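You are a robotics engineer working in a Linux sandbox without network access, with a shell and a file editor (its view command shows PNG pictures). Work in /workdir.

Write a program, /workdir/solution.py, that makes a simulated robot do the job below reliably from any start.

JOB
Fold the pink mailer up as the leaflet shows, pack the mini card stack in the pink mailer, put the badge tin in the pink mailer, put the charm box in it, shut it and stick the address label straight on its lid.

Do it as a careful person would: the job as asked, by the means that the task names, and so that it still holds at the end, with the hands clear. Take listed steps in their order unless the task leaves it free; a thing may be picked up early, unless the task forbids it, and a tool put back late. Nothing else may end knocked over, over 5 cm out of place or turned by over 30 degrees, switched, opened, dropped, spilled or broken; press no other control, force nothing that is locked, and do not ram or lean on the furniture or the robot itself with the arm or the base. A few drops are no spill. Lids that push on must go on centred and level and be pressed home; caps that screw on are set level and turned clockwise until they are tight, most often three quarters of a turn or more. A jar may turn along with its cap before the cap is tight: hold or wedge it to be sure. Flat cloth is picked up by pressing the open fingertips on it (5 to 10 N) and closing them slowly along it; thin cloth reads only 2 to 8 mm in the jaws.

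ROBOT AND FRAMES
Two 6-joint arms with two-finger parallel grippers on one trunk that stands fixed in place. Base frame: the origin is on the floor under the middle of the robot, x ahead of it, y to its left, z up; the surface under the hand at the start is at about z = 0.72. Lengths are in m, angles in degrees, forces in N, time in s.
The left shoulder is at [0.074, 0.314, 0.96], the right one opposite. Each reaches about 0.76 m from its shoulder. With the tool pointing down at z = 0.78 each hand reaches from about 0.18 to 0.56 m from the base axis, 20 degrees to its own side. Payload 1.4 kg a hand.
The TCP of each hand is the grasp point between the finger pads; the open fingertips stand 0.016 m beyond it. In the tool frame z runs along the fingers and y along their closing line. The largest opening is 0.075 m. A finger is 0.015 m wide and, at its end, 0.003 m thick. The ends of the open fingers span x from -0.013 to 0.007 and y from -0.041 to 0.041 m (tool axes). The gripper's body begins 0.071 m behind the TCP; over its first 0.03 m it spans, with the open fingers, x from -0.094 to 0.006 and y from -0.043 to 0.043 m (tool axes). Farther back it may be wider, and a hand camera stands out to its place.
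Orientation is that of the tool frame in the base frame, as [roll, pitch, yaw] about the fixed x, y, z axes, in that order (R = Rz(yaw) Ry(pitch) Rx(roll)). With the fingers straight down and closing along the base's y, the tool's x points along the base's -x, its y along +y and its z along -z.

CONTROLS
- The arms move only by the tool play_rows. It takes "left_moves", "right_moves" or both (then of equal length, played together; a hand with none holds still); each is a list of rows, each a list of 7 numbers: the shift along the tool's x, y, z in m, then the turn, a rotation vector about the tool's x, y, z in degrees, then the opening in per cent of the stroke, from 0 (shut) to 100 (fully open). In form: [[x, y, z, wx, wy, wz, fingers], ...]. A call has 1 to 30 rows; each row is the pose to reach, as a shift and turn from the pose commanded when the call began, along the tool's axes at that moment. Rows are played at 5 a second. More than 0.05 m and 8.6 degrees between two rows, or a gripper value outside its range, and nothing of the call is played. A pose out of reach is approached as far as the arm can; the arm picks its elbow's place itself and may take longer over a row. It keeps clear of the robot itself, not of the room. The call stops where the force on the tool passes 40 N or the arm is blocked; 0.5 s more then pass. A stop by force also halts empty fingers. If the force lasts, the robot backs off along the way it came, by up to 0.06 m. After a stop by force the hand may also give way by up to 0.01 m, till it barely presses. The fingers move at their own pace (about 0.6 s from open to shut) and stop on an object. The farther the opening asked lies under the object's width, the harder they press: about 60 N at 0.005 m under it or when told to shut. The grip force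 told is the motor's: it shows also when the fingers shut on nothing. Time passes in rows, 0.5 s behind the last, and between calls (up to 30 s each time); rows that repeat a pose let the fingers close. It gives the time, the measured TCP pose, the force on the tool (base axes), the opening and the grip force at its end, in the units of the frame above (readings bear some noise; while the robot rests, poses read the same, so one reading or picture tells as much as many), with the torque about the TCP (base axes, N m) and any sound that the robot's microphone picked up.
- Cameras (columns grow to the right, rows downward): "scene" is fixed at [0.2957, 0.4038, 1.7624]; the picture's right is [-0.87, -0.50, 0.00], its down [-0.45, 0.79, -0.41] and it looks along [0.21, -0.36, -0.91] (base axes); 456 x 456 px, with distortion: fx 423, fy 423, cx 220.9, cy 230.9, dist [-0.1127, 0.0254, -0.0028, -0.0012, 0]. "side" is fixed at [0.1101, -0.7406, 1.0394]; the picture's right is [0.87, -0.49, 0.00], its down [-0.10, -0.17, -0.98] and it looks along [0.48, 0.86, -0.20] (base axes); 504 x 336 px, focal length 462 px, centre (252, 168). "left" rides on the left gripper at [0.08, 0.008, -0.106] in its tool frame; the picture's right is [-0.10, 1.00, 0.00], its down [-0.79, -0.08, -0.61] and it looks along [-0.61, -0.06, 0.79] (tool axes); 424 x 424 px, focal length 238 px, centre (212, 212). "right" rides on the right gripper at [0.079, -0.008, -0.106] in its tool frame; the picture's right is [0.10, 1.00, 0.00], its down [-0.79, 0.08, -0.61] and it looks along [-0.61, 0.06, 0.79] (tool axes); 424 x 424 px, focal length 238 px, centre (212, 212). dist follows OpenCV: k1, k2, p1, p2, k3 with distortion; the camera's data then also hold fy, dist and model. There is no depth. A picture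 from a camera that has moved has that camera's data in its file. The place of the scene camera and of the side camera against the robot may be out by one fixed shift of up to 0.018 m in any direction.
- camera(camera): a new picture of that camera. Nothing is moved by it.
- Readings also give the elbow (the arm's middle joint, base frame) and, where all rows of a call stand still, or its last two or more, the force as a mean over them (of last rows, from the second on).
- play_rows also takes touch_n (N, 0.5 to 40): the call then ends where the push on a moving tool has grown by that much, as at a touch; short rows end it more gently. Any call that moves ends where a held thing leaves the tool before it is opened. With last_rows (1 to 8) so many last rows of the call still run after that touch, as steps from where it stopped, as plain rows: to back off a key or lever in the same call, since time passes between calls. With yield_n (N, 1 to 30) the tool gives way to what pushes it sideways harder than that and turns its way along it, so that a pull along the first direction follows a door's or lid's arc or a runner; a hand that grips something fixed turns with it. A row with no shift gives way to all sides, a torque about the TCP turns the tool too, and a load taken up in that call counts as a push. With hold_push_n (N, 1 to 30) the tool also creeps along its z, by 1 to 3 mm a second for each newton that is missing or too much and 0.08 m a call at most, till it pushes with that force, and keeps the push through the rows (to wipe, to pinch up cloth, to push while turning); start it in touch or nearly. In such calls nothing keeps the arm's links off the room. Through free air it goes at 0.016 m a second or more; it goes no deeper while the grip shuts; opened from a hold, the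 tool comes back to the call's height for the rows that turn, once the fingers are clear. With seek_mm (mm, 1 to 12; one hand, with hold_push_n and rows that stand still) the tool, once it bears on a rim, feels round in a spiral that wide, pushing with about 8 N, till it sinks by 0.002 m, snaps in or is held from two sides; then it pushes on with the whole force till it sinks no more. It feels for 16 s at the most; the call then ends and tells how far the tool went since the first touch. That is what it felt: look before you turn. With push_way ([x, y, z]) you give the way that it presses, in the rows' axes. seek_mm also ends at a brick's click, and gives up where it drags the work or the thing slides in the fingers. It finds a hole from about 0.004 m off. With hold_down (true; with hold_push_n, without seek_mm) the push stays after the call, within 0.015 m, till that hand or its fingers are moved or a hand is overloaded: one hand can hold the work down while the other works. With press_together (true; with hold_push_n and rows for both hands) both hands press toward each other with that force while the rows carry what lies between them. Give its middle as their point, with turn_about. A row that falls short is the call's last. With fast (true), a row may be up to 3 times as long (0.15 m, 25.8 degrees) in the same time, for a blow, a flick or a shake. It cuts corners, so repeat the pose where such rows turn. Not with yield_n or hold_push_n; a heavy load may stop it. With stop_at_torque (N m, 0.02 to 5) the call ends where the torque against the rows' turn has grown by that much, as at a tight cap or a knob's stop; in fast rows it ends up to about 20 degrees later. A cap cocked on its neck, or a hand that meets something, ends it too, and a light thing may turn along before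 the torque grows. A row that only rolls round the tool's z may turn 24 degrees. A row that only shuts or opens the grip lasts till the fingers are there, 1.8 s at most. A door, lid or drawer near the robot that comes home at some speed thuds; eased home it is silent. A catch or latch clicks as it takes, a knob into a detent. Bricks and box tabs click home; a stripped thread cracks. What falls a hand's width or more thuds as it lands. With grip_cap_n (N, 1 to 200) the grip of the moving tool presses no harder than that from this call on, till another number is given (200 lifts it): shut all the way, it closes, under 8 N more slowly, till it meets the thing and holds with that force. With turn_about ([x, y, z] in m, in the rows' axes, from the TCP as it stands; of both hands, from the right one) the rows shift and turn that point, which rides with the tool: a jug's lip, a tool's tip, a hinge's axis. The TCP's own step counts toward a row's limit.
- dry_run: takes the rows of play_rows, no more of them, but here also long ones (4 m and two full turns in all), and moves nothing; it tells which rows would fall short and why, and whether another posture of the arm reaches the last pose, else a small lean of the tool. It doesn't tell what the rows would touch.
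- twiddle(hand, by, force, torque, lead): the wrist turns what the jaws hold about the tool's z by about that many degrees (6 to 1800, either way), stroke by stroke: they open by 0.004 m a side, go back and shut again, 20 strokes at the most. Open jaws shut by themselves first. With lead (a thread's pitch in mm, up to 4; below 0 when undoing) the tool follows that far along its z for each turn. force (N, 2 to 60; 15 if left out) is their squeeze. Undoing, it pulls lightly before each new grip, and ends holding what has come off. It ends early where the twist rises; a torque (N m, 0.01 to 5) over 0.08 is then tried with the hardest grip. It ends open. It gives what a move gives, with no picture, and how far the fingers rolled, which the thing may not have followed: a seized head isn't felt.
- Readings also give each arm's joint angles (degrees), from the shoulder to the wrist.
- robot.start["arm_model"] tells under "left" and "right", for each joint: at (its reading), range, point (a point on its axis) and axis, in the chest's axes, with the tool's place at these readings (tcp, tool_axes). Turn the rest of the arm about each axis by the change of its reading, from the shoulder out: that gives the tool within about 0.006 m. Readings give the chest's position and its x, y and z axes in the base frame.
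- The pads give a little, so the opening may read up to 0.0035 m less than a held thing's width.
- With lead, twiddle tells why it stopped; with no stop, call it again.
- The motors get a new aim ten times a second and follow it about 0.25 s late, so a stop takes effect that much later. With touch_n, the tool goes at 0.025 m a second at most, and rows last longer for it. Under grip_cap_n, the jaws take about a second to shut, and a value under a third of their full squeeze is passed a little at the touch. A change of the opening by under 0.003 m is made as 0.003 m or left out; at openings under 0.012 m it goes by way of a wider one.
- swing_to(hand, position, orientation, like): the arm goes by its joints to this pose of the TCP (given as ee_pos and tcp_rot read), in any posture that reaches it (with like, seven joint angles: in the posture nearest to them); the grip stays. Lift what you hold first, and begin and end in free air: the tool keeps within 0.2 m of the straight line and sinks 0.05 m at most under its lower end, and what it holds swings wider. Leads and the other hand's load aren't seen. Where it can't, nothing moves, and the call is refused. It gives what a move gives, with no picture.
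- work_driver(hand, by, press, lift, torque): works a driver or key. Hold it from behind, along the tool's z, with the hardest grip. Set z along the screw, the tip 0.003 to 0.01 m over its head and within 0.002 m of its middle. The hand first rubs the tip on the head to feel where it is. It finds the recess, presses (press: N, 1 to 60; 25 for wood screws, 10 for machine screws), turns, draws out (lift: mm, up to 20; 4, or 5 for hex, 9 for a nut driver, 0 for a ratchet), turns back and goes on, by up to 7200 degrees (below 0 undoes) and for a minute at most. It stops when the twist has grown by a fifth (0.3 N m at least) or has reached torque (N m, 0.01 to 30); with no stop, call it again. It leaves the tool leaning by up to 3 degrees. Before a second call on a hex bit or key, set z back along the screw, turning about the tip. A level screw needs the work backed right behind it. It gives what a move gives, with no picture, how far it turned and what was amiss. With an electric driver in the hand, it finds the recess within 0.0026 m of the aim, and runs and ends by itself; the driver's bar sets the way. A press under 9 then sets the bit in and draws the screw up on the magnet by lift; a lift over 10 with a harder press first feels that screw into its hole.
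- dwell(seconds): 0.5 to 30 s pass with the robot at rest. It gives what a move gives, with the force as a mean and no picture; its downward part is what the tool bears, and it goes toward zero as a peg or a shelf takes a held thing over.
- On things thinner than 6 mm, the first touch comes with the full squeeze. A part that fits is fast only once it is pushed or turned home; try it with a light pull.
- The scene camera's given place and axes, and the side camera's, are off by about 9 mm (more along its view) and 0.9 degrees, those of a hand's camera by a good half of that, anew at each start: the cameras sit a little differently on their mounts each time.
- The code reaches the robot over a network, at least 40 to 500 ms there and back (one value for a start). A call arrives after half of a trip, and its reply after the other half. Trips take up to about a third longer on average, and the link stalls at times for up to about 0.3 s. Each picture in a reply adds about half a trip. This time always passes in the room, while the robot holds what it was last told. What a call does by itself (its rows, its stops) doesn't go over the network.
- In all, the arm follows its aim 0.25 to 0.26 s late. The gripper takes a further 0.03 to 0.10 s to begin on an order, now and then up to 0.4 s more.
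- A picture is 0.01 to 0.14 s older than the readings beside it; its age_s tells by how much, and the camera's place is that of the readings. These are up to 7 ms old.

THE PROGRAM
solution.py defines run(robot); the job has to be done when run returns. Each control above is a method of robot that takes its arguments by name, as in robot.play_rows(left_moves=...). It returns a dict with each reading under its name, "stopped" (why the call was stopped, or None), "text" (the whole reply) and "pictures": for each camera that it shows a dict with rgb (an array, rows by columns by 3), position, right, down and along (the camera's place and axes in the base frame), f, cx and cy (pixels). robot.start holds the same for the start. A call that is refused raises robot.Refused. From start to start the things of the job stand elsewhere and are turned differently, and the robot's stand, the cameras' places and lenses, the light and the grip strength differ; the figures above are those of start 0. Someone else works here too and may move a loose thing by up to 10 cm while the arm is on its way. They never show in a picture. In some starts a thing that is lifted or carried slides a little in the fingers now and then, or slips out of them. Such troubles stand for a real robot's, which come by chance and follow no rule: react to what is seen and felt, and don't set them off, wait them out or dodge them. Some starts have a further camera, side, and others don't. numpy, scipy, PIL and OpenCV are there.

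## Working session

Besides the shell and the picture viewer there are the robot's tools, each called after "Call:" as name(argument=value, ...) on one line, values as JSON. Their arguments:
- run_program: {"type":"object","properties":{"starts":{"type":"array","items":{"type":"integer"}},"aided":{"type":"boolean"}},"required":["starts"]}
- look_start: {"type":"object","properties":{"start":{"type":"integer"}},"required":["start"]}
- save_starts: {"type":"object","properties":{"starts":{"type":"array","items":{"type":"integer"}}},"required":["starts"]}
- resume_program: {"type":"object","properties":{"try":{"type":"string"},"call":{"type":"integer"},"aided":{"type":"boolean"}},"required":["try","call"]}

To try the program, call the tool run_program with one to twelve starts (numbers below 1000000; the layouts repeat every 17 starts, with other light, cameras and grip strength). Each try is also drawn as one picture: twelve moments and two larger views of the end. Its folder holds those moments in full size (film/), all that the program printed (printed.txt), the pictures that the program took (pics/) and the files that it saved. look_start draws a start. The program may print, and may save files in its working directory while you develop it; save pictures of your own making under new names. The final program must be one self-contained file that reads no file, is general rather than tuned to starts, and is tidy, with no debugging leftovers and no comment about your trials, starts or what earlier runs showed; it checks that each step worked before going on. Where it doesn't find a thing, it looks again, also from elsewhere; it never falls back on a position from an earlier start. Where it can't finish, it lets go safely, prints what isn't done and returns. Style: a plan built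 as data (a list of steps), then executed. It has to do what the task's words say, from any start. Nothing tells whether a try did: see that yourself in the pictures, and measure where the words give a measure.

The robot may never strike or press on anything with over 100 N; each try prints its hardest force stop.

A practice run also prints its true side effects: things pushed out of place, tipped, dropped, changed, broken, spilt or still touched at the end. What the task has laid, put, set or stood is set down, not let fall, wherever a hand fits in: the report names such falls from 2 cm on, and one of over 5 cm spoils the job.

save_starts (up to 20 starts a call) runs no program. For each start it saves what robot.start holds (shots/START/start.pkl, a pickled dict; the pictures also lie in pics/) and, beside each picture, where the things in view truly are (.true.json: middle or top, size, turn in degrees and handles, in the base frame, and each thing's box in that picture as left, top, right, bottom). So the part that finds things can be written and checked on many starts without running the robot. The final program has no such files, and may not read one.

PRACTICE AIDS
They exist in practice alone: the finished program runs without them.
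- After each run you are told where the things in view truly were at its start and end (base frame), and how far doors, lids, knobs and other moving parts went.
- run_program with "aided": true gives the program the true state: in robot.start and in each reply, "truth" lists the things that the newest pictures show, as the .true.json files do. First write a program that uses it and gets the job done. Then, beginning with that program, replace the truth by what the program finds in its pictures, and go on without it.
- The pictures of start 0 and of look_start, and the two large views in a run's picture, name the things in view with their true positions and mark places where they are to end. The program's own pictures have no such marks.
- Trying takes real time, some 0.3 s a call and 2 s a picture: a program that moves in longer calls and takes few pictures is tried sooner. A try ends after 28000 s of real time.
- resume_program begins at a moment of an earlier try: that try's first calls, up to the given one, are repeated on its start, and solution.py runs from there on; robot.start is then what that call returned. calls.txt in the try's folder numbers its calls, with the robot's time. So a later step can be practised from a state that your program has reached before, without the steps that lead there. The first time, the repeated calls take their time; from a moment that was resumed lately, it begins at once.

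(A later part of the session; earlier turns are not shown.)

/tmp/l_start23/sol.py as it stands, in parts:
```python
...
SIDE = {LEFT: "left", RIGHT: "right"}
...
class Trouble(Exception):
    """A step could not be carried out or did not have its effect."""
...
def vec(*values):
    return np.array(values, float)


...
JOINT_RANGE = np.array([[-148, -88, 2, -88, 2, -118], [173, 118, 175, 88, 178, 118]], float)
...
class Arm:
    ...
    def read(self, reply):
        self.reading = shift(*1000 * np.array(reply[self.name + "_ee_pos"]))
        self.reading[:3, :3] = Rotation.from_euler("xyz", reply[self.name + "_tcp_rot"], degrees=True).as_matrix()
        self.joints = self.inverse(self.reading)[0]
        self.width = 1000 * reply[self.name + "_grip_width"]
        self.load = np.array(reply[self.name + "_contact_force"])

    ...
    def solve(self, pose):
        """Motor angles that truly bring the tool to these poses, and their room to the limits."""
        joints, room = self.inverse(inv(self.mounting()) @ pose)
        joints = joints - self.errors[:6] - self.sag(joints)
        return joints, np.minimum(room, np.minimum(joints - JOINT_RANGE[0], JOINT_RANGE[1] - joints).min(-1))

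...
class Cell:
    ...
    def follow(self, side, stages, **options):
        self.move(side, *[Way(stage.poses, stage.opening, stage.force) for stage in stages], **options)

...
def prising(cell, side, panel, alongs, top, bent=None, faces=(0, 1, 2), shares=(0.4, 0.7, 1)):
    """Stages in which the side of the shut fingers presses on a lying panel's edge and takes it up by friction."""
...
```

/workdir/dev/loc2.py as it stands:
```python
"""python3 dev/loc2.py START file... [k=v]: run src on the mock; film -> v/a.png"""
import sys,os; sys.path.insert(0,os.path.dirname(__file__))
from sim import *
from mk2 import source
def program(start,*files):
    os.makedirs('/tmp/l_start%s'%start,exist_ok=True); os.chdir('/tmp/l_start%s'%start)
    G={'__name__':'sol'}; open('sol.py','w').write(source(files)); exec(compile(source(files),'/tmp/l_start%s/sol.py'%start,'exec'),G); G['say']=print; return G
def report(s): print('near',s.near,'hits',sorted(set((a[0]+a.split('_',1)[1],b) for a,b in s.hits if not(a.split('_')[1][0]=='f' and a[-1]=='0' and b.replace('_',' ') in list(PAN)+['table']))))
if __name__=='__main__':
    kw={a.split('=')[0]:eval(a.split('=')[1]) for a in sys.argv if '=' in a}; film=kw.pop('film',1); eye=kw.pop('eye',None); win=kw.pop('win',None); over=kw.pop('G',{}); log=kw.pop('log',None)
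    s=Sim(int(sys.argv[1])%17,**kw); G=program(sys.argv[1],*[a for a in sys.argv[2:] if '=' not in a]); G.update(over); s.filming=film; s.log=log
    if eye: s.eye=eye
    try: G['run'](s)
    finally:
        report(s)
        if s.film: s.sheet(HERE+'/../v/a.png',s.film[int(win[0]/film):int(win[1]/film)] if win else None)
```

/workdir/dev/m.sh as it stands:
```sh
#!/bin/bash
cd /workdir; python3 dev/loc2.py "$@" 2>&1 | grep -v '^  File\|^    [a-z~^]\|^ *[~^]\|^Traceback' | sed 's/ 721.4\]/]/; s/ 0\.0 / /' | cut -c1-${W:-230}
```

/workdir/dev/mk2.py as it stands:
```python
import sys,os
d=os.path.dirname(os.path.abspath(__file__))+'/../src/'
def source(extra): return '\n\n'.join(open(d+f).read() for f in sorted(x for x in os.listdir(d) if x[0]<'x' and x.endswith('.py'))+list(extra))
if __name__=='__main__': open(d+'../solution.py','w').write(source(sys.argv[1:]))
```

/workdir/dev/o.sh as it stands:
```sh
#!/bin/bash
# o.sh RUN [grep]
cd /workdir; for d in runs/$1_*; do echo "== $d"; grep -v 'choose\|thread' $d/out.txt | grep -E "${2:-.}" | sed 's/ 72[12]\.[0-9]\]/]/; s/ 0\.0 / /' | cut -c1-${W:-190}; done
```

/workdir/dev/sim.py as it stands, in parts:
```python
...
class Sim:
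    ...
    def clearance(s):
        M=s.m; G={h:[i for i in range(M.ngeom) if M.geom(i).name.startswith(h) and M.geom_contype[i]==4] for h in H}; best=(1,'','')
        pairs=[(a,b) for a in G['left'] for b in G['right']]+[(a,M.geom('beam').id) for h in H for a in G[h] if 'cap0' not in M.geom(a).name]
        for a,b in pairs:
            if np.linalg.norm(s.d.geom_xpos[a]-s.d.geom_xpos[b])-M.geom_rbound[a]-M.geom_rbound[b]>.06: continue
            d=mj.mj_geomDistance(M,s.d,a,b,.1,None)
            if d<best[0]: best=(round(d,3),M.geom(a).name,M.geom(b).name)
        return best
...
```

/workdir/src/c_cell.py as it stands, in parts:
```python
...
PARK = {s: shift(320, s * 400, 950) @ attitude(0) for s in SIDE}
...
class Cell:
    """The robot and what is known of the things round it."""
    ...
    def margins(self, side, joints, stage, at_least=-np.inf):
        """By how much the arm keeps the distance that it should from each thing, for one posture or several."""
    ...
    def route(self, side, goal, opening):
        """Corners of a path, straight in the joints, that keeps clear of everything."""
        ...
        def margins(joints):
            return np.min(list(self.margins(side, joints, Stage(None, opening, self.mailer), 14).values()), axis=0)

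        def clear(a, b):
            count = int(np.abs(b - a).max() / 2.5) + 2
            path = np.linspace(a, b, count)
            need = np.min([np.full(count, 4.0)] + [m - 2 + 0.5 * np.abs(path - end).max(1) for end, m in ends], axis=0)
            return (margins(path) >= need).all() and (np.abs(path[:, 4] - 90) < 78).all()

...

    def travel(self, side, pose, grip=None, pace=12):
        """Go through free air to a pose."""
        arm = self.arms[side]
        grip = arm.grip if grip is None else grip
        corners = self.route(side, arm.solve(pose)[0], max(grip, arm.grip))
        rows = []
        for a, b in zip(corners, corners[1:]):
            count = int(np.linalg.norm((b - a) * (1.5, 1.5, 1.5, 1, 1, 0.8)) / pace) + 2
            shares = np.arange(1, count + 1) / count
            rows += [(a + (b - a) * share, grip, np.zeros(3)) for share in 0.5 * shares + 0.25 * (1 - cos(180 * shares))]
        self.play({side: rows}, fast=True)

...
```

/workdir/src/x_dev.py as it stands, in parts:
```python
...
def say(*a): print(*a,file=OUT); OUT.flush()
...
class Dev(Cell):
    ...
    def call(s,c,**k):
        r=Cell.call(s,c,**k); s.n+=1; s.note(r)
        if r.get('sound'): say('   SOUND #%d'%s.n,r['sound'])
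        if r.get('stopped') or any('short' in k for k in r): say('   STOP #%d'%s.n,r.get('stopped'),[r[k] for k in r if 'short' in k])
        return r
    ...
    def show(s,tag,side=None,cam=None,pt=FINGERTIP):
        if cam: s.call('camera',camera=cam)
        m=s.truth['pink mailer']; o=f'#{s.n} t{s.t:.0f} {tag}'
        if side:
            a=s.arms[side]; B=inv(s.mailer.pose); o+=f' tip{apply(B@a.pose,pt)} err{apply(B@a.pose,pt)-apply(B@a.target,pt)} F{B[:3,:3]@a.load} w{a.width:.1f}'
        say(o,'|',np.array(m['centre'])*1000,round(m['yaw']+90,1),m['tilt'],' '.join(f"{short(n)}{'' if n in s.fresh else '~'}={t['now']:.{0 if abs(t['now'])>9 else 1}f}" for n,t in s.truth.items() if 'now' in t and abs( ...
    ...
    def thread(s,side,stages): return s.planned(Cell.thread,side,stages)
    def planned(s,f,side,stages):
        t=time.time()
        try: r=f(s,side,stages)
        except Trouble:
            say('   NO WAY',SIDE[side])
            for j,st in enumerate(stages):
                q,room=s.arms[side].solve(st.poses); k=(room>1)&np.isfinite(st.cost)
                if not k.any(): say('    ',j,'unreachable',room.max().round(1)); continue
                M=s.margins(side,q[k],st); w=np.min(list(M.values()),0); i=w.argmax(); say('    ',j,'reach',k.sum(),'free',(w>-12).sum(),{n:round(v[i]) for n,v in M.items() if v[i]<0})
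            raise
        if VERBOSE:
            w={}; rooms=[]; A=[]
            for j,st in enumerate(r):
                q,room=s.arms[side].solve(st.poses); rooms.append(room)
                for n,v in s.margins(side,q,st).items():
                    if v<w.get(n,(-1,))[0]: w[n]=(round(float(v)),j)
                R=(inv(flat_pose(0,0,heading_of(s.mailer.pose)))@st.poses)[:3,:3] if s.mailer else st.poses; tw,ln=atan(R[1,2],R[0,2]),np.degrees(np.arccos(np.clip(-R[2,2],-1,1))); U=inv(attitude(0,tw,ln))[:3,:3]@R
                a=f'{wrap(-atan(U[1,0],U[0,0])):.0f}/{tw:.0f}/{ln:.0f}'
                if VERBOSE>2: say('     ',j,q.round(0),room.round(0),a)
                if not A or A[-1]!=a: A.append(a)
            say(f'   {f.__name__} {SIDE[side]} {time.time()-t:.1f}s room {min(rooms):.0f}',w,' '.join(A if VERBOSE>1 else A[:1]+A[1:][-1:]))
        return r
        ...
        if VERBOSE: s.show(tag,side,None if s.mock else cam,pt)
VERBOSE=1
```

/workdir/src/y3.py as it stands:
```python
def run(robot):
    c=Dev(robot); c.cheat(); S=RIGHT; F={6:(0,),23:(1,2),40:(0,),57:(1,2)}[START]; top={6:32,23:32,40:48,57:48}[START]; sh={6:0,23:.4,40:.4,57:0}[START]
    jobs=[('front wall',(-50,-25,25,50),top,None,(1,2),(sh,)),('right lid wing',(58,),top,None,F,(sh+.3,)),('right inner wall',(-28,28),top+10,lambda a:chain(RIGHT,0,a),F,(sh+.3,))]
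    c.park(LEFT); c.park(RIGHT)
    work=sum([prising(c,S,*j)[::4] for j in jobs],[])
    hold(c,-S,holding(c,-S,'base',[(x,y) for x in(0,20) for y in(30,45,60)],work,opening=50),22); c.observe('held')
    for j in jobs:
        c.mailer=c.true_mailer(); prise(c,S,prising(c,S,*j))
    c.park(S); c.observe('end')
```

View /workdir/v/a.png

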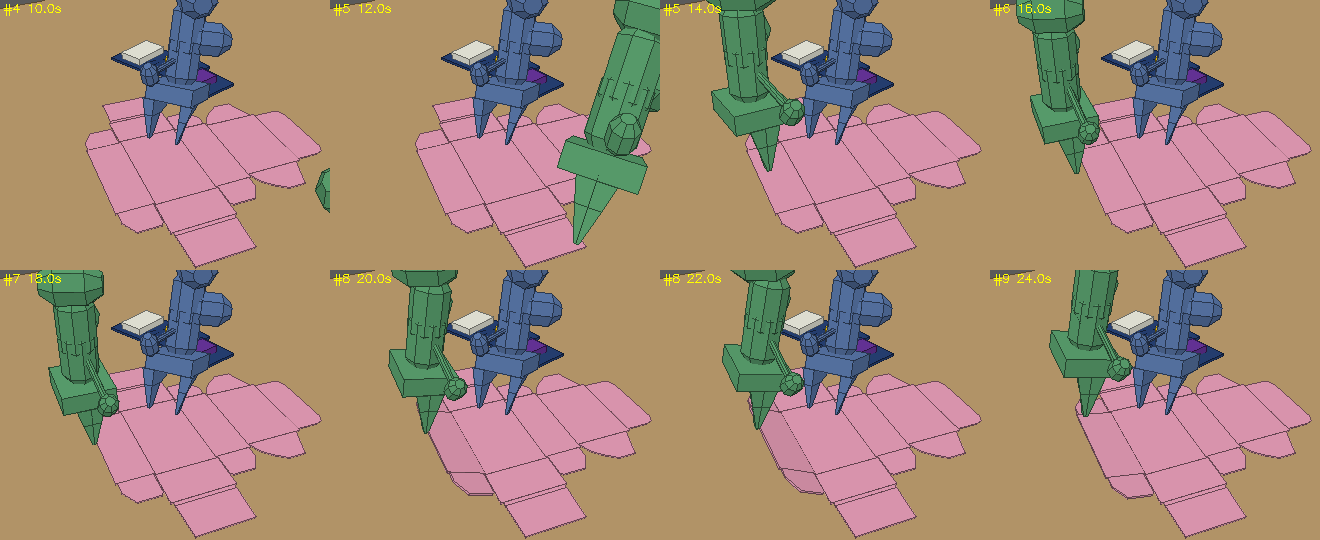

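```bash
cd /workdir && python3 - <<'E'
s=open('/workdir/src/c_cell.py').read()
a=s.index("        def clear(a, b):"); b=s.index("    def travel(")
s=s[:a]+'''        def advance(a, b):
            """The share of the way from a to b that is clear; less room will do near the path's two ends."""
            shares = np.linspace(0, 1, int(np.abs(b - a).max() / 2.5) + 2)
            path = a + np.outer(shares, b - a)
            need = np.min([np.full(len(path), 4.0)] + [m - 2 + 0.4 * np.abs(path - end).max(1) for end, m in ends], axis=0)
            blocked = np.flatnonzero(margins(path) < need)
            return shares[max(blocked[0] - 2, 0)] if len(blocked) else 1.0

        def grow(tree, toward, most):
            branch = min(tree, key=lambda nodes: np.linalg.norm(nodes[-1] - toward))
            step = toward - branch[-1]
            step *= min(1, most / (np.linalg.norm(step) + 1e-6))
            share = advance(branch[-1], branch[-1] + step)
            if share:
                tree.append(branch + [branch[-1] + share * step])
            return share

        ends = list(zip((start, goal), margins(np.array([start, goal]))))
        trees, random = ([[start]], [[goal]]), np.random.default_rng(0)
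        anchors = np.array([start, goal, (start + goal) / 2, arm.solve(PARK[side])[0]])
        joined = grow(trees[0], goal, np.inf) == 1
        for i in range(1500):
            if joined:
                break
            sample = anchors[random.integers(4)] + random.normal(size=6) * random.uniform(5, 35) + vec(0, -12, 0, 0, 0, 0)
            if grow(trees[i % 2], np.clip(sample, JOINT_RANGE[0] + (5, 5, 10, 5, 15, 5), JOINT_RANGE[1] - (5, 5, 5, 5, 15, 5)), 40):
                joined = grow(trees[1 - i % 2], trees[i % 2][-1][-1], np.inf) == 1
        if not joined:
            raise Trouble(f"no free path for the {arm.name} hand")
        nodes = trees[0][-1] + trees[1][-1][-2::-1]
        corners = [nodes.pop(0)]
        while nodes:
            skipped = next((i for i in range(len(nodes) - 1, 0, -1) if advance(corners[-1], nodes[i]) == 1), 0)
            corners.append(nodes[skipped])
            nodes = nodes[skipped + 1:]
        return corners

'''+s[b:]
open('/workdir/src/c_cell.py','w').write(s)
s=open('/workdir/src/x_dev.py').read()
s=s.replace("    def planned(","""    def route(s,side,goal,opening):
        t=time.time(); r=Cell.route(s,side,goal,opening)
        if VERBOSE and time.time()-t>1.5: say(f'   route {SIDE[side]} {time.time()-t:.1f}s',len(r))
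        return r
    def planned(""")
open('/workdir/src/x_dev.py','w').write(s)
E
sed -i "s/jobs=\[('front wall',(-50,-25,25,50),top,/jobs=[('front wall',(-50,-25,25,50),min(top,40),/; s/23:.4,40:.4,57:0/23:.4,40:.2,57:0/" src/y3.py
dev/m.sh 23 x_dev.py y3.py film=0 | tail -14; for s in 6 40 57; do dev/m.sh $s x_dev.py y3.py film=0 | tail -3; done; python3 dev/mk2.py x_dev.py y3.py
```

```text
   choose right 0.1s room 18 {} 90/90/0 90/180/13
#7 t18 in tip[-117.6   23.9    0.1] err[-1.6 -1.1  0.1] F[-14.   -8.7   4.1] w-0.3 | [379.   35. ] -8.0 
#8 t22 up tip[-110.1   23.9   30.3] err[-2.7 -1.1 -3.2] F[-12.9 -10.1   4.6] w-0.2 | [379.1  35. ] -8.0 fw=28
#9 t24 off tip[-109.8   24.7   57.8] err[-0.3 -0.3 -0.6] F[-2.8 -1.8 -2.6] w-0.0 | [379.1  35. ] -8.0 fw=12
   choose right 0.1s room 22 {} 0/0/30 6/-33/37
#12 t32 in tip[ 170.4 -134.     3.1] err[-2.4 -1.3 -0. ] F[ -6.2 -14.8   5.7] w-0.3 | [379.2  35.1] -7.9 fw=11
#13 t37 up tip[ 170.8 -127.7   27.1] err[-2.  -4.  -4.7] F[ -5.9 -15.7   3.5] w-0.2 | [379.3  35.1] -7.8 fw=11 rlw=25
#14 t38 off tip[ 172.4 -125.4   56. ] err[-0.4  0.4 -0.7] F[-7.  -7.7  0.6] w0.0 | [379.3  35.1] -7.8 fw=11 rlw=10
   choose right 0.1s room 23 {} 0/-0/0 0/-90/29
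#17 t44 in tip[ -28.6 -222.3    0.2] err[-0.6 -1.6  0.2] F[ -3.9 -14.3   4.4] w-0.3 | [379.3  35.1] -7.8 fw=11 rlw=10
#18 t50 up tip[ -28.5 -205.8   43.6] err[-0.5 -0.3 -0.5] F[ -4.5 -12.5   5.7] w-0.2 | [379.3  35.1] -7.8 fw=11 rwt=3.2 riw=40 rlw=10
#19 t51 off tip[ -28.1 -203.5   68.9] err[-0.1 -0.2 -0.2] F[-0.  -0.6 -2.9] w0.0 | [379.3  35.1] -7.8 fw=11 rwt=1.8 riw=18 rlw=10
#20 t54 end | [379.3  35.1] -7.8 fw=11 rwt=1.7 riw=18 rlw=10
near {'d': 0.0, 'who': ('right_f1_1', 'beam'), 'call': 5} hits []
near {'d': 0.1, 'who': ('left_cap1', 'beam'), 'call': 1} hits []
                       + [stage(angle, -1, 0, 8) for angle in np.linspace(1, top, 5)] + [stage(top, 14), stage(top, 14, 20)])
sol.Trouble: no clear way for the right hand
near {'d': 0.1, 'who': ('left_cap1', 'beam'), 'call': 1} hits []
                       + [stage(angle, -1, 0, 8) for angle in np.linspace(1, top, 5)] + [stage(top, 14), stage(top, 14, 20)])
sol.Trouble: no clear way for the right hand
#19 t55 off tip[ -28.  -184.1   78.5] err[-0.  -0.2 -0.2] F[-4.3 -4.5  0.5] w0.0 | [379.8  35. ] -7.5 fw=13 rwt=4.6 riw=23 rlw=14
#20 t58 end | [379.8  35. ] -7.5 fw=13 rwt=4.4 riw=23 rlw=14
near {'d': 0.0, 'who': ('right_f-1_0', 'beam'), 'call': 5} hits []
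```

```bash
cd /workdir && sed -i "s/F={6:(0,),23:(1,2),40:(0,),57:(1,2)}\[START\]/F=(1,2)/; s/6:32,23:32,40:48,57:48/6:24,23:32,40:48,57:48/" src/y3.py && sed -i "s/if d<best\[0\]: best/if 0!=d<best[0]: best/" dev/sim.py && for s in 6 40; do dev/m.sh $s x_dev.py y3.py film=0 | tail -2; done; python3 dev/mk2.py x_dev.py y3.py
```

```text
#20 t54 end | [379.8  35. ] -7.6 fw=7.0 rwt=1.1 riw=12 rlw=7.6
near {'d': 0.022, 'who': ('left_cap0', 'right_cap3'), 'call': 5} hits []
#20 t58 end | [380.2  35.1] -7.3 fw=14 rwt=4.5 riw=24 rlw=16
near {'d': 0.014, 'who': ('left_cap7', 'right_rail'), 'call': 10} hits []
```

Call:
run_program(starts=[6,23,40], aided=true)

```text
start 6: the program ran to its end; ended at 49 s after 20 calls; force stops 0; side effects: swap box is still touched; picture: runs/027_start6/film.png
truly, at the start (base frame, m): pink mailer middle [0.379, 0.035, 0.721], turned -98.0 degrees; mini card stack middle [0.535, 0.41, 0.734], turned 20.0 degrees; pink mailer inside top [0.383, 0.034, 0.723], turned -98.0 degrees; badge tin middle [0.579, 0.329, 0.734], turned 6.0 degrees; charm box middle [0.576, 0.234, 0.734], turned 11.0 degrees; address label middle [0.458, -0.385, 0.795], turned -66.0 degrees; pink mailer right front ear middle [0.284, -0.061, 0.721], turned to -0.0 degrees (shut 90.0, open 0.0); pink mailer front wall middle [0.297, 0.046, 0.721], turned to 0.0 degrees (shut 90.0, open 0.0); pink mailer right outer wall middle [0.363, -0.084, 0.721], turned to -0.0 degrees (shut 90.0, open 0.0); pink mailer right wall top middle [0.358, -0.118, 0.721], turned to -0.0 degrees (shut 90.0, open 0.0); pink mailer right inner wall middle [0.354, -0.152, 0.721], turned to -0.0 degrees (shut 90.0, open 0.0); pink mailer right back ear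 middle [0.445, -0.082, 0.721], turned to 0.0 degrees (shut 90.0, open 0.0); pink mailer back wall middle [0.461, 0.024, 0.721], turned to -0.0 degrees (shut 90.0, open 0.0); pink mailer left front ear middle [0.312, 0.152, 0.721], turned to -0.0 degrees (shut 90.0, open 0.0); pink mailer left outer wall middle [0.395, 0.154, 0.721], turned to -0.0 degrees (shut 90.0, open 0.0); pink mailer right lid wing middle [0.528, -0.086, 0.721], turned to 0.0 degrees (shut 90.0, open 0.0)
truly, at the end (base frame, m): pink mailer middle [0.379, 0.035, 0.721], turned -98.0 degrees; mini card stack middle [0.535, 0.41, 0.734], turned 20.0 degrees; pink mailer inside top [0.383, 0.034, 0.723], turned -98.0 degrees; badge tin middle [0.579, 0.329, 0.734], turned 6.0 degrees; charm box middle [0.576, 0.234, 0.734], turned 11.0 degrees; address label middle [0.458, -0.385, 0.795], turned -66.0 degrees; pink mailer left outer wall middle [0.395, 0.153, 0.722], turned to 0.1 degrees (shut 90.0, open 0.0); pink mailer left wall top middle [0.399, 0.188, 0.722], turned to -0.0 degrees (shut 90.0, open 0.0); pink mailer left back ear middle [0.474, 0.13, 0.722], turned to 0.1 degrees (shut 90.0, open 0.0); pink mailer left front ear middle [0.312, 0.152, 0.722], turned to 0.0 degrees (shut 90.0, open 0.0); pink mailer back wall middle [0.461, 0.024, 0.721], turned to 0.0 degrees (shut 90.0, open 0.0); pink mailer left inner wall middle [0.404, 0.222, 0.722], turned to -0.0 degrees (shut 90.0, open 0.0); pink mailer front wall middle [0.297, 0.045, 0.722], turned to -0.0 degrees (shut 90.0, open 0.0); pink mailer left lid wing middle [0.555, 0.112, 0.721], turned to 0.0 degrees (shut 90.0, open 0.0); pink mailer lid middle [0.542, 0.013, 0.722], turned to -0.0 degrees (shut 90.0, open 0.0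); pink mailer right outer wall middle [0.363, -0.084, 0.722], turned to -0.0 degrees (shut 90.0, open 0.0)
truly, parts that move: pink mailer right front ear turns from 90 (shut) to 0 (open) degrees: -0 at the start, -0 to -0 on the way, -0 at the end; pink mailer front wall turns from 90 (shut) to 0 (open) degrees: 0 at the start, 0 to 0 on the way, -0 at the end; pink mailer right outer wall turns from 90 (shut) to 0 (open) degrees: -0 at the start, -0 to -0 on the way, -0 at the end; pink mailer right wall top turns from 90 (shut) to 0 (open) degrees: -0 at the start, -0 to -0 on the way, -0 at the end; pink mailer right inner wall turns from 90 (shut) to 0 (open) degrees: -0 at the start, -0 to -0 on the way, -0 at the end; pink mailer right back ear turns from 90 (shut) to 0 (open) degrees: 0 at the start, 0 to 0 on the way, 0 at the end; pink mailer back wall turns from 90 (shut) to 0 (open) degrees: -0 at the start, -0 to -0 on the way, 0 at the end; pink mailer left front ear turns from 90 (shut) to 0 (open) degrees: -0 at the start, -0 to -0 on the way, 0 at the end

start 23: the program ran to its end; ended at 50 s after 20 calls; force stops 0; side effects: swap box is still touched; picture: runs/027_start23/film.png
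truly, at the start (base frame, m): pink mailer middle [0.379, 0.035, 0.721], turned -98.0 degrees; mini card stack middle [0.535, 0.41, 0.734], turned 20.0 degrees; pink mailer inside top [0.383, 0.034, 0.723], turned -98.0 degrees; badge tin middle [0.579, 0.329, 0.734], turned 6.0 degrees; charm box middle [0.576, 0.234, 0.734], turned 11.0 degrees; address label middle [0.458, -0.385, 0.795], turned -66.0 degrees; pink mailer right front ear middle [0.284, -0.061, 0.721], turned to -0.0 degrees (shut 90.0, open 0.0); pink mailer front wall middle [0.297, 0.046, 0.721], turned to 0.0 degrees (shut 90.0, open 0.0); pink mailer right outer wall middle [0.363, -0.084, 0.721], turned to -0.0 degrees (shut 90.0, open 0.0); pink mailer right wall top middle [0.358, -0.118, 0.721], turned to -0.0 degrees (shut 90.0, open 0.0); pink mailer right inner wall middle [0.354, -0.152, 0.721], turned to -0.0 degrees (shut 90.0, open 0.0); pink mailer right back ear middle [0.445, -0.082, 0.721], turned to 0.0 degrees (shut 90.0, open 0.0); pink mailer back wall middle [0.461, 0.024, 0.721], turned to -0.0 degrees (shut 90.0, open 0.0); pink mailer left front ear middle [0.312, 0.152, 0.721], turned to -0.0 degrees (shut 90.0, open 0.0); pink mailer left outer wall middle [0.395, 0.154, 0.721], turned to -0.0 degrees (shut 90.0, open 0.0); pink mailer right lid wing middle [0.528, -0.086, 0.721], turned to 0.0 degrees (shut 90.0, open 0.0)
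truly, at the end (base frame, m): pink mailer middle [0.379, 0.035, 0.722], turned -98.0 degrees; mini card stack middle [0.535, 0.41, 0.734], turned 20.0 degrees; pink mailer inside top [0.382, 0.034, 0.723], turned -98.0 degrees; badge tin middle [0.579, 0.329, 0.734], turned 6.0 degrees; charm box middle [0.576, 0.234, 0.734], turned 11.0 degrees; address label middle [0.458, -0.385, 0.795], turned -66.0 degrees; pink mailer left outer wall middle [0.394, 0.154, 0.722], turned to 0.0 degrees (shut 90.0, open 0.0); pink mailer left back ear middle [0.474, 0.13, 0.722], turned to 0.1 degrees (shut 90.0, open 0.0); pink mailer left wall top middle [0.399, 0.188, 0.722], turned to -0.0 degrees (shut 90.0, open 0.0); pink mailer back wall middle [0.461, 0.024, 0.721], turned to 0.0 degrees (shut 90.0, open 0.0); pink mailer left front ear middle [0.312, 0.152, 0.722], turned to -0.0 degrees (shut 90.0, open 0.0); pink mailer left inner wall middle [0.403, 0.222, 0.722], turned to -0.0 degrees (shut 90.0, open 0.0); pink mailer front wall middle [0.297, 0.045, 0.722], turned to -0.0 degrees (shut 90.0, open 0.0); pink mailer left lid wing middle [0.555, 0.112, 0.721], turned to 0.0 degrees (shut 90.0, open 0.0); pink mailer lid middle [0.542, 0.013, 0.722], turned to -0.0 degrees (shut 90.0, open 0.0); pink mailer right back ear middle [0.445, -0.083, 0.722], turned to 0.0 degrees (shut 90.0, open 0.0)
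truly, parts that move: pink mailer right front ear turns from 90 (shut) to 0 (open) degrees: -0 at the start, -0 to -0 on the way, -0 at the end; pink mailer front wall turns from 90 (shut) to 0 (open) degrees: 0 at the start, 0 to 0 on the way, -0 at the end; pink mailer right outer wall turns from 90 (shut) to 0 (open) degrees: -0 at the start, -0 to -0 on the way, -0 at the end; pink mailer right wall top turns from 90 (shut) to 0 (open) degrees: -0 at the start, -0 to -0 on the way, -0 at the end; pink mailer right inner wall turns from 90 (shut) to 0 (open) degrees: -0 at the start, -0 to -0 on the way, -0 at the end; pink mailer right back ear turns from 90 (shut) to 0 (open) degrees: 0 at the start, 0 to 0 on the way, 0 at the end; pink mailer back wall turns from 90 (shut) to 0 (open) degrees: -0 at the start, -0 to -0 on the way, 0 at the end; pink mailer left front ear turns from 90 (shut) to 0 (open) degrees: -0 at the start, -0 to -0 on the way, -0 at the end

start 40: the program ran to its end; ended at 59 s after 20 calls; force stops 0; side effects: swap box is still touched; picture: runs/027_start40/film.png
truly, at the start (base frame, m): pink mailer middle [0.379, 0.035, 0.721], turned -98.0 degrees; mini card stack middle [0.535, 0.41, 0.734], turned 20.0 degrees; pink mailer inside top [0.383, 0.035, 0.723], turned -98.0 degrees; badge tin middle [0.579, 0.329, 0.734], turned 6.0 degrees; charm box middle [0.576, 0.234, 0.734], turned 11.0 degrees; address label middle [0.458, -0.384, 0.795], turned -66.0 degrees; pink mailer right front ear middle [0.284, -0.061, 0.721], turned to -0.0 degrees (shut 90.0, open 0.0); pink mailer front wall middle [0.297, 0.046, 0.721], turned to 0.0 degrees (shut 90.0, open 0.0); pink mailer right outer wall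 middle [0.363, -0.084, 0.721], turned to -0.0 degrees (shut 90.0, open 0.0); pink mailer right wall top middle [0.358, -0.118, 0.721], turned to -0.0 degrees (shut 90.0, open 0.0); pink mailer right inner wall middle [0.354, -0.152, 0.721], turned to -0.0 degrees (shut 90.0, open 0.0); pink mailer right back ear middle [0.445, -0.082, 0.721], turned to 0.0 degrees (shut 90.0, open 0.0); pink mailer back wall middle [0.461, 0.024, 0.721], turned to -0.0 degrees (shut 90.0, open 0.0); pink mailer left front ear middle [0.312, 0.153, 0.721], turned to -0.0 degrees (shut 90.0, open 0.0); pink mailer left outer wall middle [0.395, 0.154, 0.721], turned to -0.0 degrees (shut 90.0, open 0.0); pink mailer right lid wing middle [0.528, -0.086, 0.721], turned to 0.0 degrees (shut 90.0, open 0.0)
truly, at the end (base frame, m): pink mailer middle [0.379, 0.034, 0.721], turned -98.0 degrees; mini card stack middle [0.535, 0.41, 0.734], turned 20.0 degrees; pink mailer inside top [0.383, 0.034, 0.723], turned -98.0 degrees; badge tin middle [0.579, 0.329, 0.734], turned 6.0 degrees; charm box middle [0.576, 0.234, 0.734], turned 11.0 degrees; address label middle [0.458, -0.384, 0.795], turned -66.0 degrees; pink mailer left outer wall middle [0.395, 0.153, 0.722], turned to 0.1 degrees (shut 90.0, open 0.0); pink mailer left wall top middle [0.399, 0.188, 0.722], turned to -0.0 degrees (shut 90.0, open 0.0); pink mailer left back ear middle [0.474, 0.13, 0.722], turned to 0.1 degrees (shut 90.0, open 0.0); pink mailer left front ear middle [0.312, 0.152, 0.722], turned to 0.0 degrees (shut 90.0, open 0.0); pink mailer back wall middle [0.461, 0.023, 0.721], turned to 0.0 degrees (shut 90.0, open 0.0); pink mailer left inner wall middle [0.404, 0.222, 0.722], turned to -0.0 degrees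 (shut 90.0, open 0.0); pink mailer front wall middle [0.297, 0.045, 0.722], turned to -0.0 degrees (shut 90.0, open 0.0); pink mailer left lid wing middle [0.555, 0.112, 0.722], turned to 0.0 degrees (shut 90.0, open 0.0); pink mailer lid middle [0.542, 0.013, 0.722], turned to -0.0 degrees (shut 90.0, open 0.0); pink mailer right outer wall middle [0.363, -0.085, 0.722], turned to -0.0 degrees (shut 90.0, open 0.0)
truly, parts that move: pink mailer right front ear turns from 90 (shut) to 0 (open) degrees: -0 at the start, -0 to -0 on the way, -0 at the end; pink mailer front wall turns from 90 (shut) to 0 (open) degrees: 0 at the start, 0 to 0 on the way, -0 at the end; pink mailer right outer wall turns from 90 (shut) to 0 (open) degrees: -0 at the start, -0 to -0 on the way, -0 at the end; pink mailer right wall top turns from 90 (shut) to 0 (open) degrees: -0 at the start, -0 to -0 on the way, -0 at the end; pink mailer right inner wall turns from 90 (shut) to 0 (open) degrees: -0 at the start, -0 to -0 on the way, -0 at the end; pink mailer right back ear turns from 90 (shut) to 0 (open) degrees: 0 at the start, 0 to 0 on the way, -0 at the end; pink mailer back wall turns from 90 (shut) to 0 (open) degrees: -0 at the start, -0 to -0 on the way, 0 at the end; pink mailer left front ear turns from 90 (shut) to 0 (open) degrees: -0 at the start, -0 to -0 on the way, 0 at the end
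```

```bash
cd /workdir; dev/o.sh 027
```

```text
== runs/027_start23
#4 t10 held | [379.  35. 722.] -8.0 0 
#7 t15 in tip[-104.2    1.9  192.9] err[ 11.8 -23.1 192.9] F[ 0.4 -1.1 -0.2] w0.0 | [379.  35. 722.] -8.0 0 
#8 t19 up tip[-101.5   -3.4  211.2] err[  5.9 -28.4 177.7] F[-3.  -2.  -1.4] w0.0 | [379.  35. 722.] -8.0 0 
#9 t21 off tip[-113.1   -7.3  259.3] err[ -3.6 -32.3 200.9] F[-3.  -3.1 -2.4] w0.0 | [379.  35. 722.] -8.0 0 
#12 t30 in tip[  83.9 -151.2   77.9] err[-88.9 -18.5  74.9] F[-2.5 -1.  -0.1] w0.0 | [379.  35. 722.] -8.0 0 
#13 t34 up tip[  82.7 -153.5   90.4] err[-90.1 -29.8  58.7] F[-2.4 -2.8 -0.5] w0.0 | [379.  35. 722.] -8.0 0 
#14 t36 off tip[  90.3 -197.3  108.3] err[-82.5 -71.5  51.7] F[-0.9 -0.4 -0.4] w0.0 | [379.  35. 722.] -8.0 0 
#17 t42 in tip[-117.6 -206.2  122.3] err[-89.6  14.5 122.3] F[-1.8 -0.7 -0.4] w0.0 | [379.  35. 722.] -8.0 0 
#18 t47 up tip[-107.3 -204.4  151.3] err[-79.3   1.1 107.2] F[-1.2 -2.   0.5] w0.0 | [379.  35. 722.] -8.0 0 
#19 t48 off tip[-104.7 -235.   183.6] err[-76.7 -31.7 114.6] F[-2.1 -0.2 -1. ] w0.0 | [379.  35. 722.] -8.0 0 
#20 t50 end | [379.  35. 722.] -8.0 0 
== runs/027_start40
#4 t11 held | [379.  35. 721.] -8.0 0 
#7 t17 in tip[-67.5  17.9 179.5] err[ 48.5  -7.1 179.5] F[-3.  -2.8 -0.5] w0.0 | [379.  35. 721.] -8.0 0 
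#8 t23 up tip[-59.8   6.6 203.2] err[ 42.7 -18.4 162.9] F[-4.3 -2.6 -1.8] w0.0 | [379.  35. 721.] -8.0 0 
#9 t24 off tip[-71.    2.5 245. ] err[ 30.2 -22.5 179.8] F[-3.5 -3.4 -0.9] w0.0 | [379.  35. 721.] -8.0 0 
#12 t34 in tip[ 131.4 -138.1   77.3] err[-41.4  -5.4  74.3] F[-4.4 -1.2  1.1] w0.0 | [379.  35. 721.] -8.0 0 
#13 t39 up tip[ 128.7 -139.7   93.7] err[-44.1 -25.7  51.1] F[-3.6 -2.  -1.2] w0.0 | [379.  35. 721.] -8.0 0 
#14 t41 off tip[ 144.3 -175.3  127.2] err[-28.5 -66.2  60. ] F[-4.4 -2.5 -1.1] w0.0 | [379.  35. 721.] -8.0 0 
#17 t48 in tip[ -72.6 -186.5  100. ] err[-44.6  34.2 100. ] F[-0.3 -1.5 -1. ] w0.0 | [379.  35. 721.] -8.0 0 
#18 t54 up tip[ -64.3 -185.1  141. ] err[-36.3   7.6  85.1] F[-0.6 -2.4  0.3] w0.0 | [379.  35. 721.] -8.0 0 
#19 t56 off tip[ -63.  -207.4  173.3] err[-35.  -23.7  94.1] F[-3.9 -3.4 -0.3] w0.0 | [379.  34. 721.] -8.0 0 
#20 t58 end | [379.  34. 721.] -8.0 0 
== runs/027_start6
#4 t11 held | [379.  35. 721.] -8.0 0 
#7 t19 in tip[ -4.5 -79.6 184.3] err[ 111.5 -129.6  184.3] F[-0.4  1.4 -1.1] w0.0 | [379.  35. 721.] -8.0 0 
#8 t23 up tip[ -8.5 -77.1 214.3] err[ 102.8 -127.1  189.2] F[ 1.1 -0.6 -1. ] w0.0 | [379.  35. 721.] -8.0 0 
#9 t25 off tip[-46.3 -57.7 235.4] err[  70.5 -107.7  185.8] F[-1.6 -2.5 -2. ] w0.0 | [379.  35. 721.] -8.0 0 
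#12 t31 in tip[-174.6  -66.7  276.9] err[-347.4   66.   275.9] F[-0.1 -3.1 -1.8] w0.0 | [379.  35. 721.] -8.0 0 
#13 t36 up tip[-177.7  -66.2  291.4] err[-350.5   62.1  268.6] F[-0.  -3.5 -1.8] w0.0 | [379.  35. 721.] -8.0 0 
#14 t36 off tip[-175.4  -67.7  291.9] err[-348.2   66.2  244.8] F[-0.3 -2.3 -1.4] w0.0 | [379.  35. 721.] -8.0 0 
#17 t43 in tip[-250.1 -201.3  252.9] err[-222.1   19.3  252.9] F[ 0.1 -1.5 -1.1] w0.0 | [379.  35. 721.] -8.0 0 
#18 t46 up tip[-254.1 -194.7  277.7] err[-226.1   16.3  241.7] F[ 0.4 -1.9 -0.7] w0.0 | [379.  35. 721.] -8.0 0 
#19 t47 off tip[-254.1 -194.9  277.8] err[-226.1   17.4  216.8] F[ 0.2 -1.2 -0.2] w0.0 | [379.  35. 721.] -8.0 0 
#20 t48 end | [379.  35. 721.] -8.0 0 
```

```bash
cd /workdir && cut -c1-300 runs/027_start23/calls.txt | head -12; grep -rn -i "short" runs/0*/out.txt runs/0*/printed.txt | cut -c1-420 | head -8
```

```text
1 1.6 s play_rows
2 4.4 s play_rows
3 7.7 s play_rows
4 10.3 s play_rows
5 13.4 s play_rows
6 14.2 s play_rows
7 15.0 s play_rows
8 19.4 s play_rows
9 21.0 s play_rows
10 26.6 s play_rows
11 27.8 s play_rows
12 29.6 s play_rows
runs/002_start0/printed.txt:24:dict_keys(['stopped', 'text', 'right hand would fall short', 'truth', 'pictures'])
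runs/002_start0/printed.txt:25:right hand would fall short: row 2 (row 2: joint 4 at its end (1 is at the shoulder); short by 0.305 m and 0.0 degrees; no clear posture reaches the last pose from here)
runs/014_start6/printed.txt:1:dict_keys(['stopped', 'text', 'right hand would fall short', 'truth', 'pictures'])
```

```bash
cd /workdir && python3 - <<'E'
s=open('/workdir/src/x_dev.py').read()
s=s.replace("        if r.get('sound')","        if TEXT: say('TEXT',s.n,[k for k in r if not k.startswith(('left_','right_'))],[l for l in r['text'].split('\\n') if not l.startswith(('left_','right_','chest','time_s'))])\n        if r.get('sound')").replace("VERBOSE=1","VERBOSE=1; TEXT=0")
open('/workdir/src/x_dev.py','w').write(s)
s=open('/workdir/src/y3.py').read()
s=s[:s.index("    for j in jobs")]+'''    w=prising(c,S,*jobs[0]); c.travel(S,w[0].poses,0); c.show('',S); c.follow(S,w[1:2]); c.show('',S)
    say([c.arms[k].joints for k in SIDE])
TEXT=1
'''
open('/workdir/src/y4.py','w').write(s)
E
python3 dev/mk2.py x_dev.py y4.py
```

```text
(no output)
```

Call:
run_program(starts=[23], aided=true)

```text
start 23: the program ran to its end; ended at 14 s after 6 calls; force stops 0; side effects: swap box is still touched; picture: runs/028_start23/film.png
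truly, at the start (base frame, m): pink mailer middle [0.379, 0.035, 0.721], turned -98.0 degrees; mini card stack middle [0.535, 0.41, 0.734], turned 20.0 degrees; pink mailer inside top [0.383, 0.034, 0.723], turned -98.0 degrees; badge tin middle [0.579, 0.329, 0.734], turned 6.0 degrees; charm box middle [0.576, 0.234, 0.734], turned 11.0 degrees; address label middle [0.458, -0.385, 0.795], turned -66.0 degrees; pink mailer right front ear middle [0.284, -0.061, 0.721], turned to -0.0 degrees (shut 90.0, open 0.0); pink mailer front wall middle [0.297, 0.046, 0.721], turned to 0.0 degrees (shut 90.0, open 0.0); pink mailer right outer wall middle [0.363, -0.084, 0.721], turned to -0.0 degrees (shut 90.0, open 0.0); pink mailer right wall top middle [0.358, -0.118, 0.721], turned to -0.0 degrees (shut 90.0, open 0.0); pink mailer right inner wall middle [0.354, -0.152, 0.721], turned to -0.0 degrees (shut 90.0, open 0.0); pink mailer right back ear middle [0.445, -0.082, 0.721], turned to 0.0 degrees (shut 90.0, open 0.0); pink mailer back wall middle [0.461, 0.024, 0.721], turned to -0.0 degrees (shut 90.0, open 0.0); pink mailer left front ear middle [0.312, 0.152, 0.721], turned to -0.0 degrees (shut 90.0, open 0.0); pink mailer left outer wall middle [0.395, 0.154, 0.721], turned to -0.0 degrees (shut 90.0, open 0.0); pink mailer right lid wing middle [0.528, -0.086, 0.721], turned to 0.0 degrees (shut 90.0, open 0.0)
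truly, at the end (base frame, m): pink mailer middle [0.379, 0.035, 0.722], turned -98.0 degrees; mini card stack middle [0.535, 0.41, 0.734], turned 20.0 degrees; pink mailer inside top [0.383, 0.034, 0.723], turned -98.0 degrees; badge tin middle [0.579, 0.329, 0.734], turned 6.0 degrees; charm box middle [0.576, 0.234, 0.734], turned 11.0 degrees; address label middle [0.458, -0.385, 0.795], turned -66.0 degrees; pink mailer left outer wall middle [0.395, 0.154, 0.722], turned to 0.0 degrees (shut 90.0, open 0.0); pink mailer left back ear middle [0.474, 0.131, 0.721], turned to 0.0 degrees (shut 90.0, open 0.0); pink mailer left wall top middle [0.399, 0.188, 0.722], turned to -0.0 degrees (shut 90.0, open 0.0); pink mailer back wall middle [0.461, 0.024, 0.721], turned to 0.0 degrees (shut 90.0, open 0.0); pink mailer left front ear middle [0.312, 0.152, 0.722], turned to -0.0 degrees (shut 90.0, open 0.0); pink mailer left inner wall middle [0.404, 0.222, 0.722], turned to -0.0 degrees (shut 90.0, open 0.0); pink mailer front wall middle [0.297, 0.046, 0.722], turned to -0.0 degrees (shut 90.0, open 0.0); pink mailer left lid wing middle [0.555, 0.112, 0.722], turned to 0.0 degrees (shut 90.0, open 0.0); pink mailer lid middle [0.542, 0.013, 0.722], turned to -0.0 degrees (shut 90.0, open 0.0); pink mailer right back ear middle [0.445, -0.082, 0.722], turned to 0.0 degrees (shut 90.0, open 0.0)
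truly, parts that move: pink mailer right front ear turns from 90 (shut) to 0 (open) degrees: -0 at the start, -0 to -0 on the way, -0 at the end; pink mailer front wall turns from 90 (shut) to 0 (open) degrees: 0 at the start, 0 to 0 on the way, -0 at the end; pink mailer right outer wall turns from 90 (shut) to 0 (open) degrees: -0 at the start, -0 to -0 on the way, -0 at the end; pink mailer right wall top turns from 90 (shut) to 0 (open) degrees: -0 at the start, -0 to -0 on the way, -0 at the end; pink mailer right inner wall turns from 90 (shut) to 0 (open) degrees: -0 at the start, -0 to -0 on the way, -0 at the end; pink mailer right back ear turns from 90 (shut) to 0 (open) degrees: 0 at the start, 0 to 0 on the way, 0 at the end; pink mailer back wall turns from 90 (shut) to 0 (open) degrees: -0 at the start, -0 to -0 on the way, 0 at the end; pink mailer left front ear turns from 90 (shut) to 0 (open) degrees: -0 at the start, -0 to -0 on the way, -0 at the end
```

```bash
cd /workdir && W=900 dev/o.sh 028 | tail -7
```

```text
TEXT 4 ['stopped', 'text', 'time_s', "left joints allow a turn about the tool's z of", 'chest position', 'chest axes', 'truth', 'pictures'] ["left joints allow a turn about the tool's z of: [180.0, -60.0]"]
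#4 t10 held | [379.  35. 722.] -8.0 0 
TEXT 5 ['stopped', 'text', 'time_s', 'right hand out of reach, approached as far as the arm can', "right joints allow a turn about the tool's z of", 'chest position', 'chest axes', 'truth', 'pictures'] ['right hand out of reach, approached as far as the arm can: row 11 (row 11: the arm would meet the other arm; short by 0.014 m and 2.0 degrees)', "right joints allow a turn about the tool's z of: [130.0, 0.0]"]
#5 t13  tip[-104.4   -0.4  192.8] err[ 25.6 -25.4 162.8] F[-0.5 -1.4 -0.7] w0.0 | [379.  35. 722.] -8.0 0 
TEXT 6 ['stopped', 'text', 'time_s', 'right hand out of reach, approached as far as the arm can', "right joints allow a turn about the tool's z of", 'chest position', 'chest axes', 'truth', 'pictures'] ['right hand out of reach, approached as far as the arm can: row 1 (row 1: the arm would meet the other arm; short by 0.013 m and 1.0 degrees)', "right joints allow a turn about the tool's z of: [130.0, 0.0]"]
#6 t14  tip[-104.9   -0.2  192.8] err[ 24.1 -25.2 186.8] F[-1.  -1.6 -0.1] w0.0 | [379.  35. 722.] -8.0 0 
[array([18.1, 62.6, 73.4, 55.3, 72.4, 54. ]), array([ 51. ,  32.3,  75.5,  63.5,  70.2, -12.4])]
```

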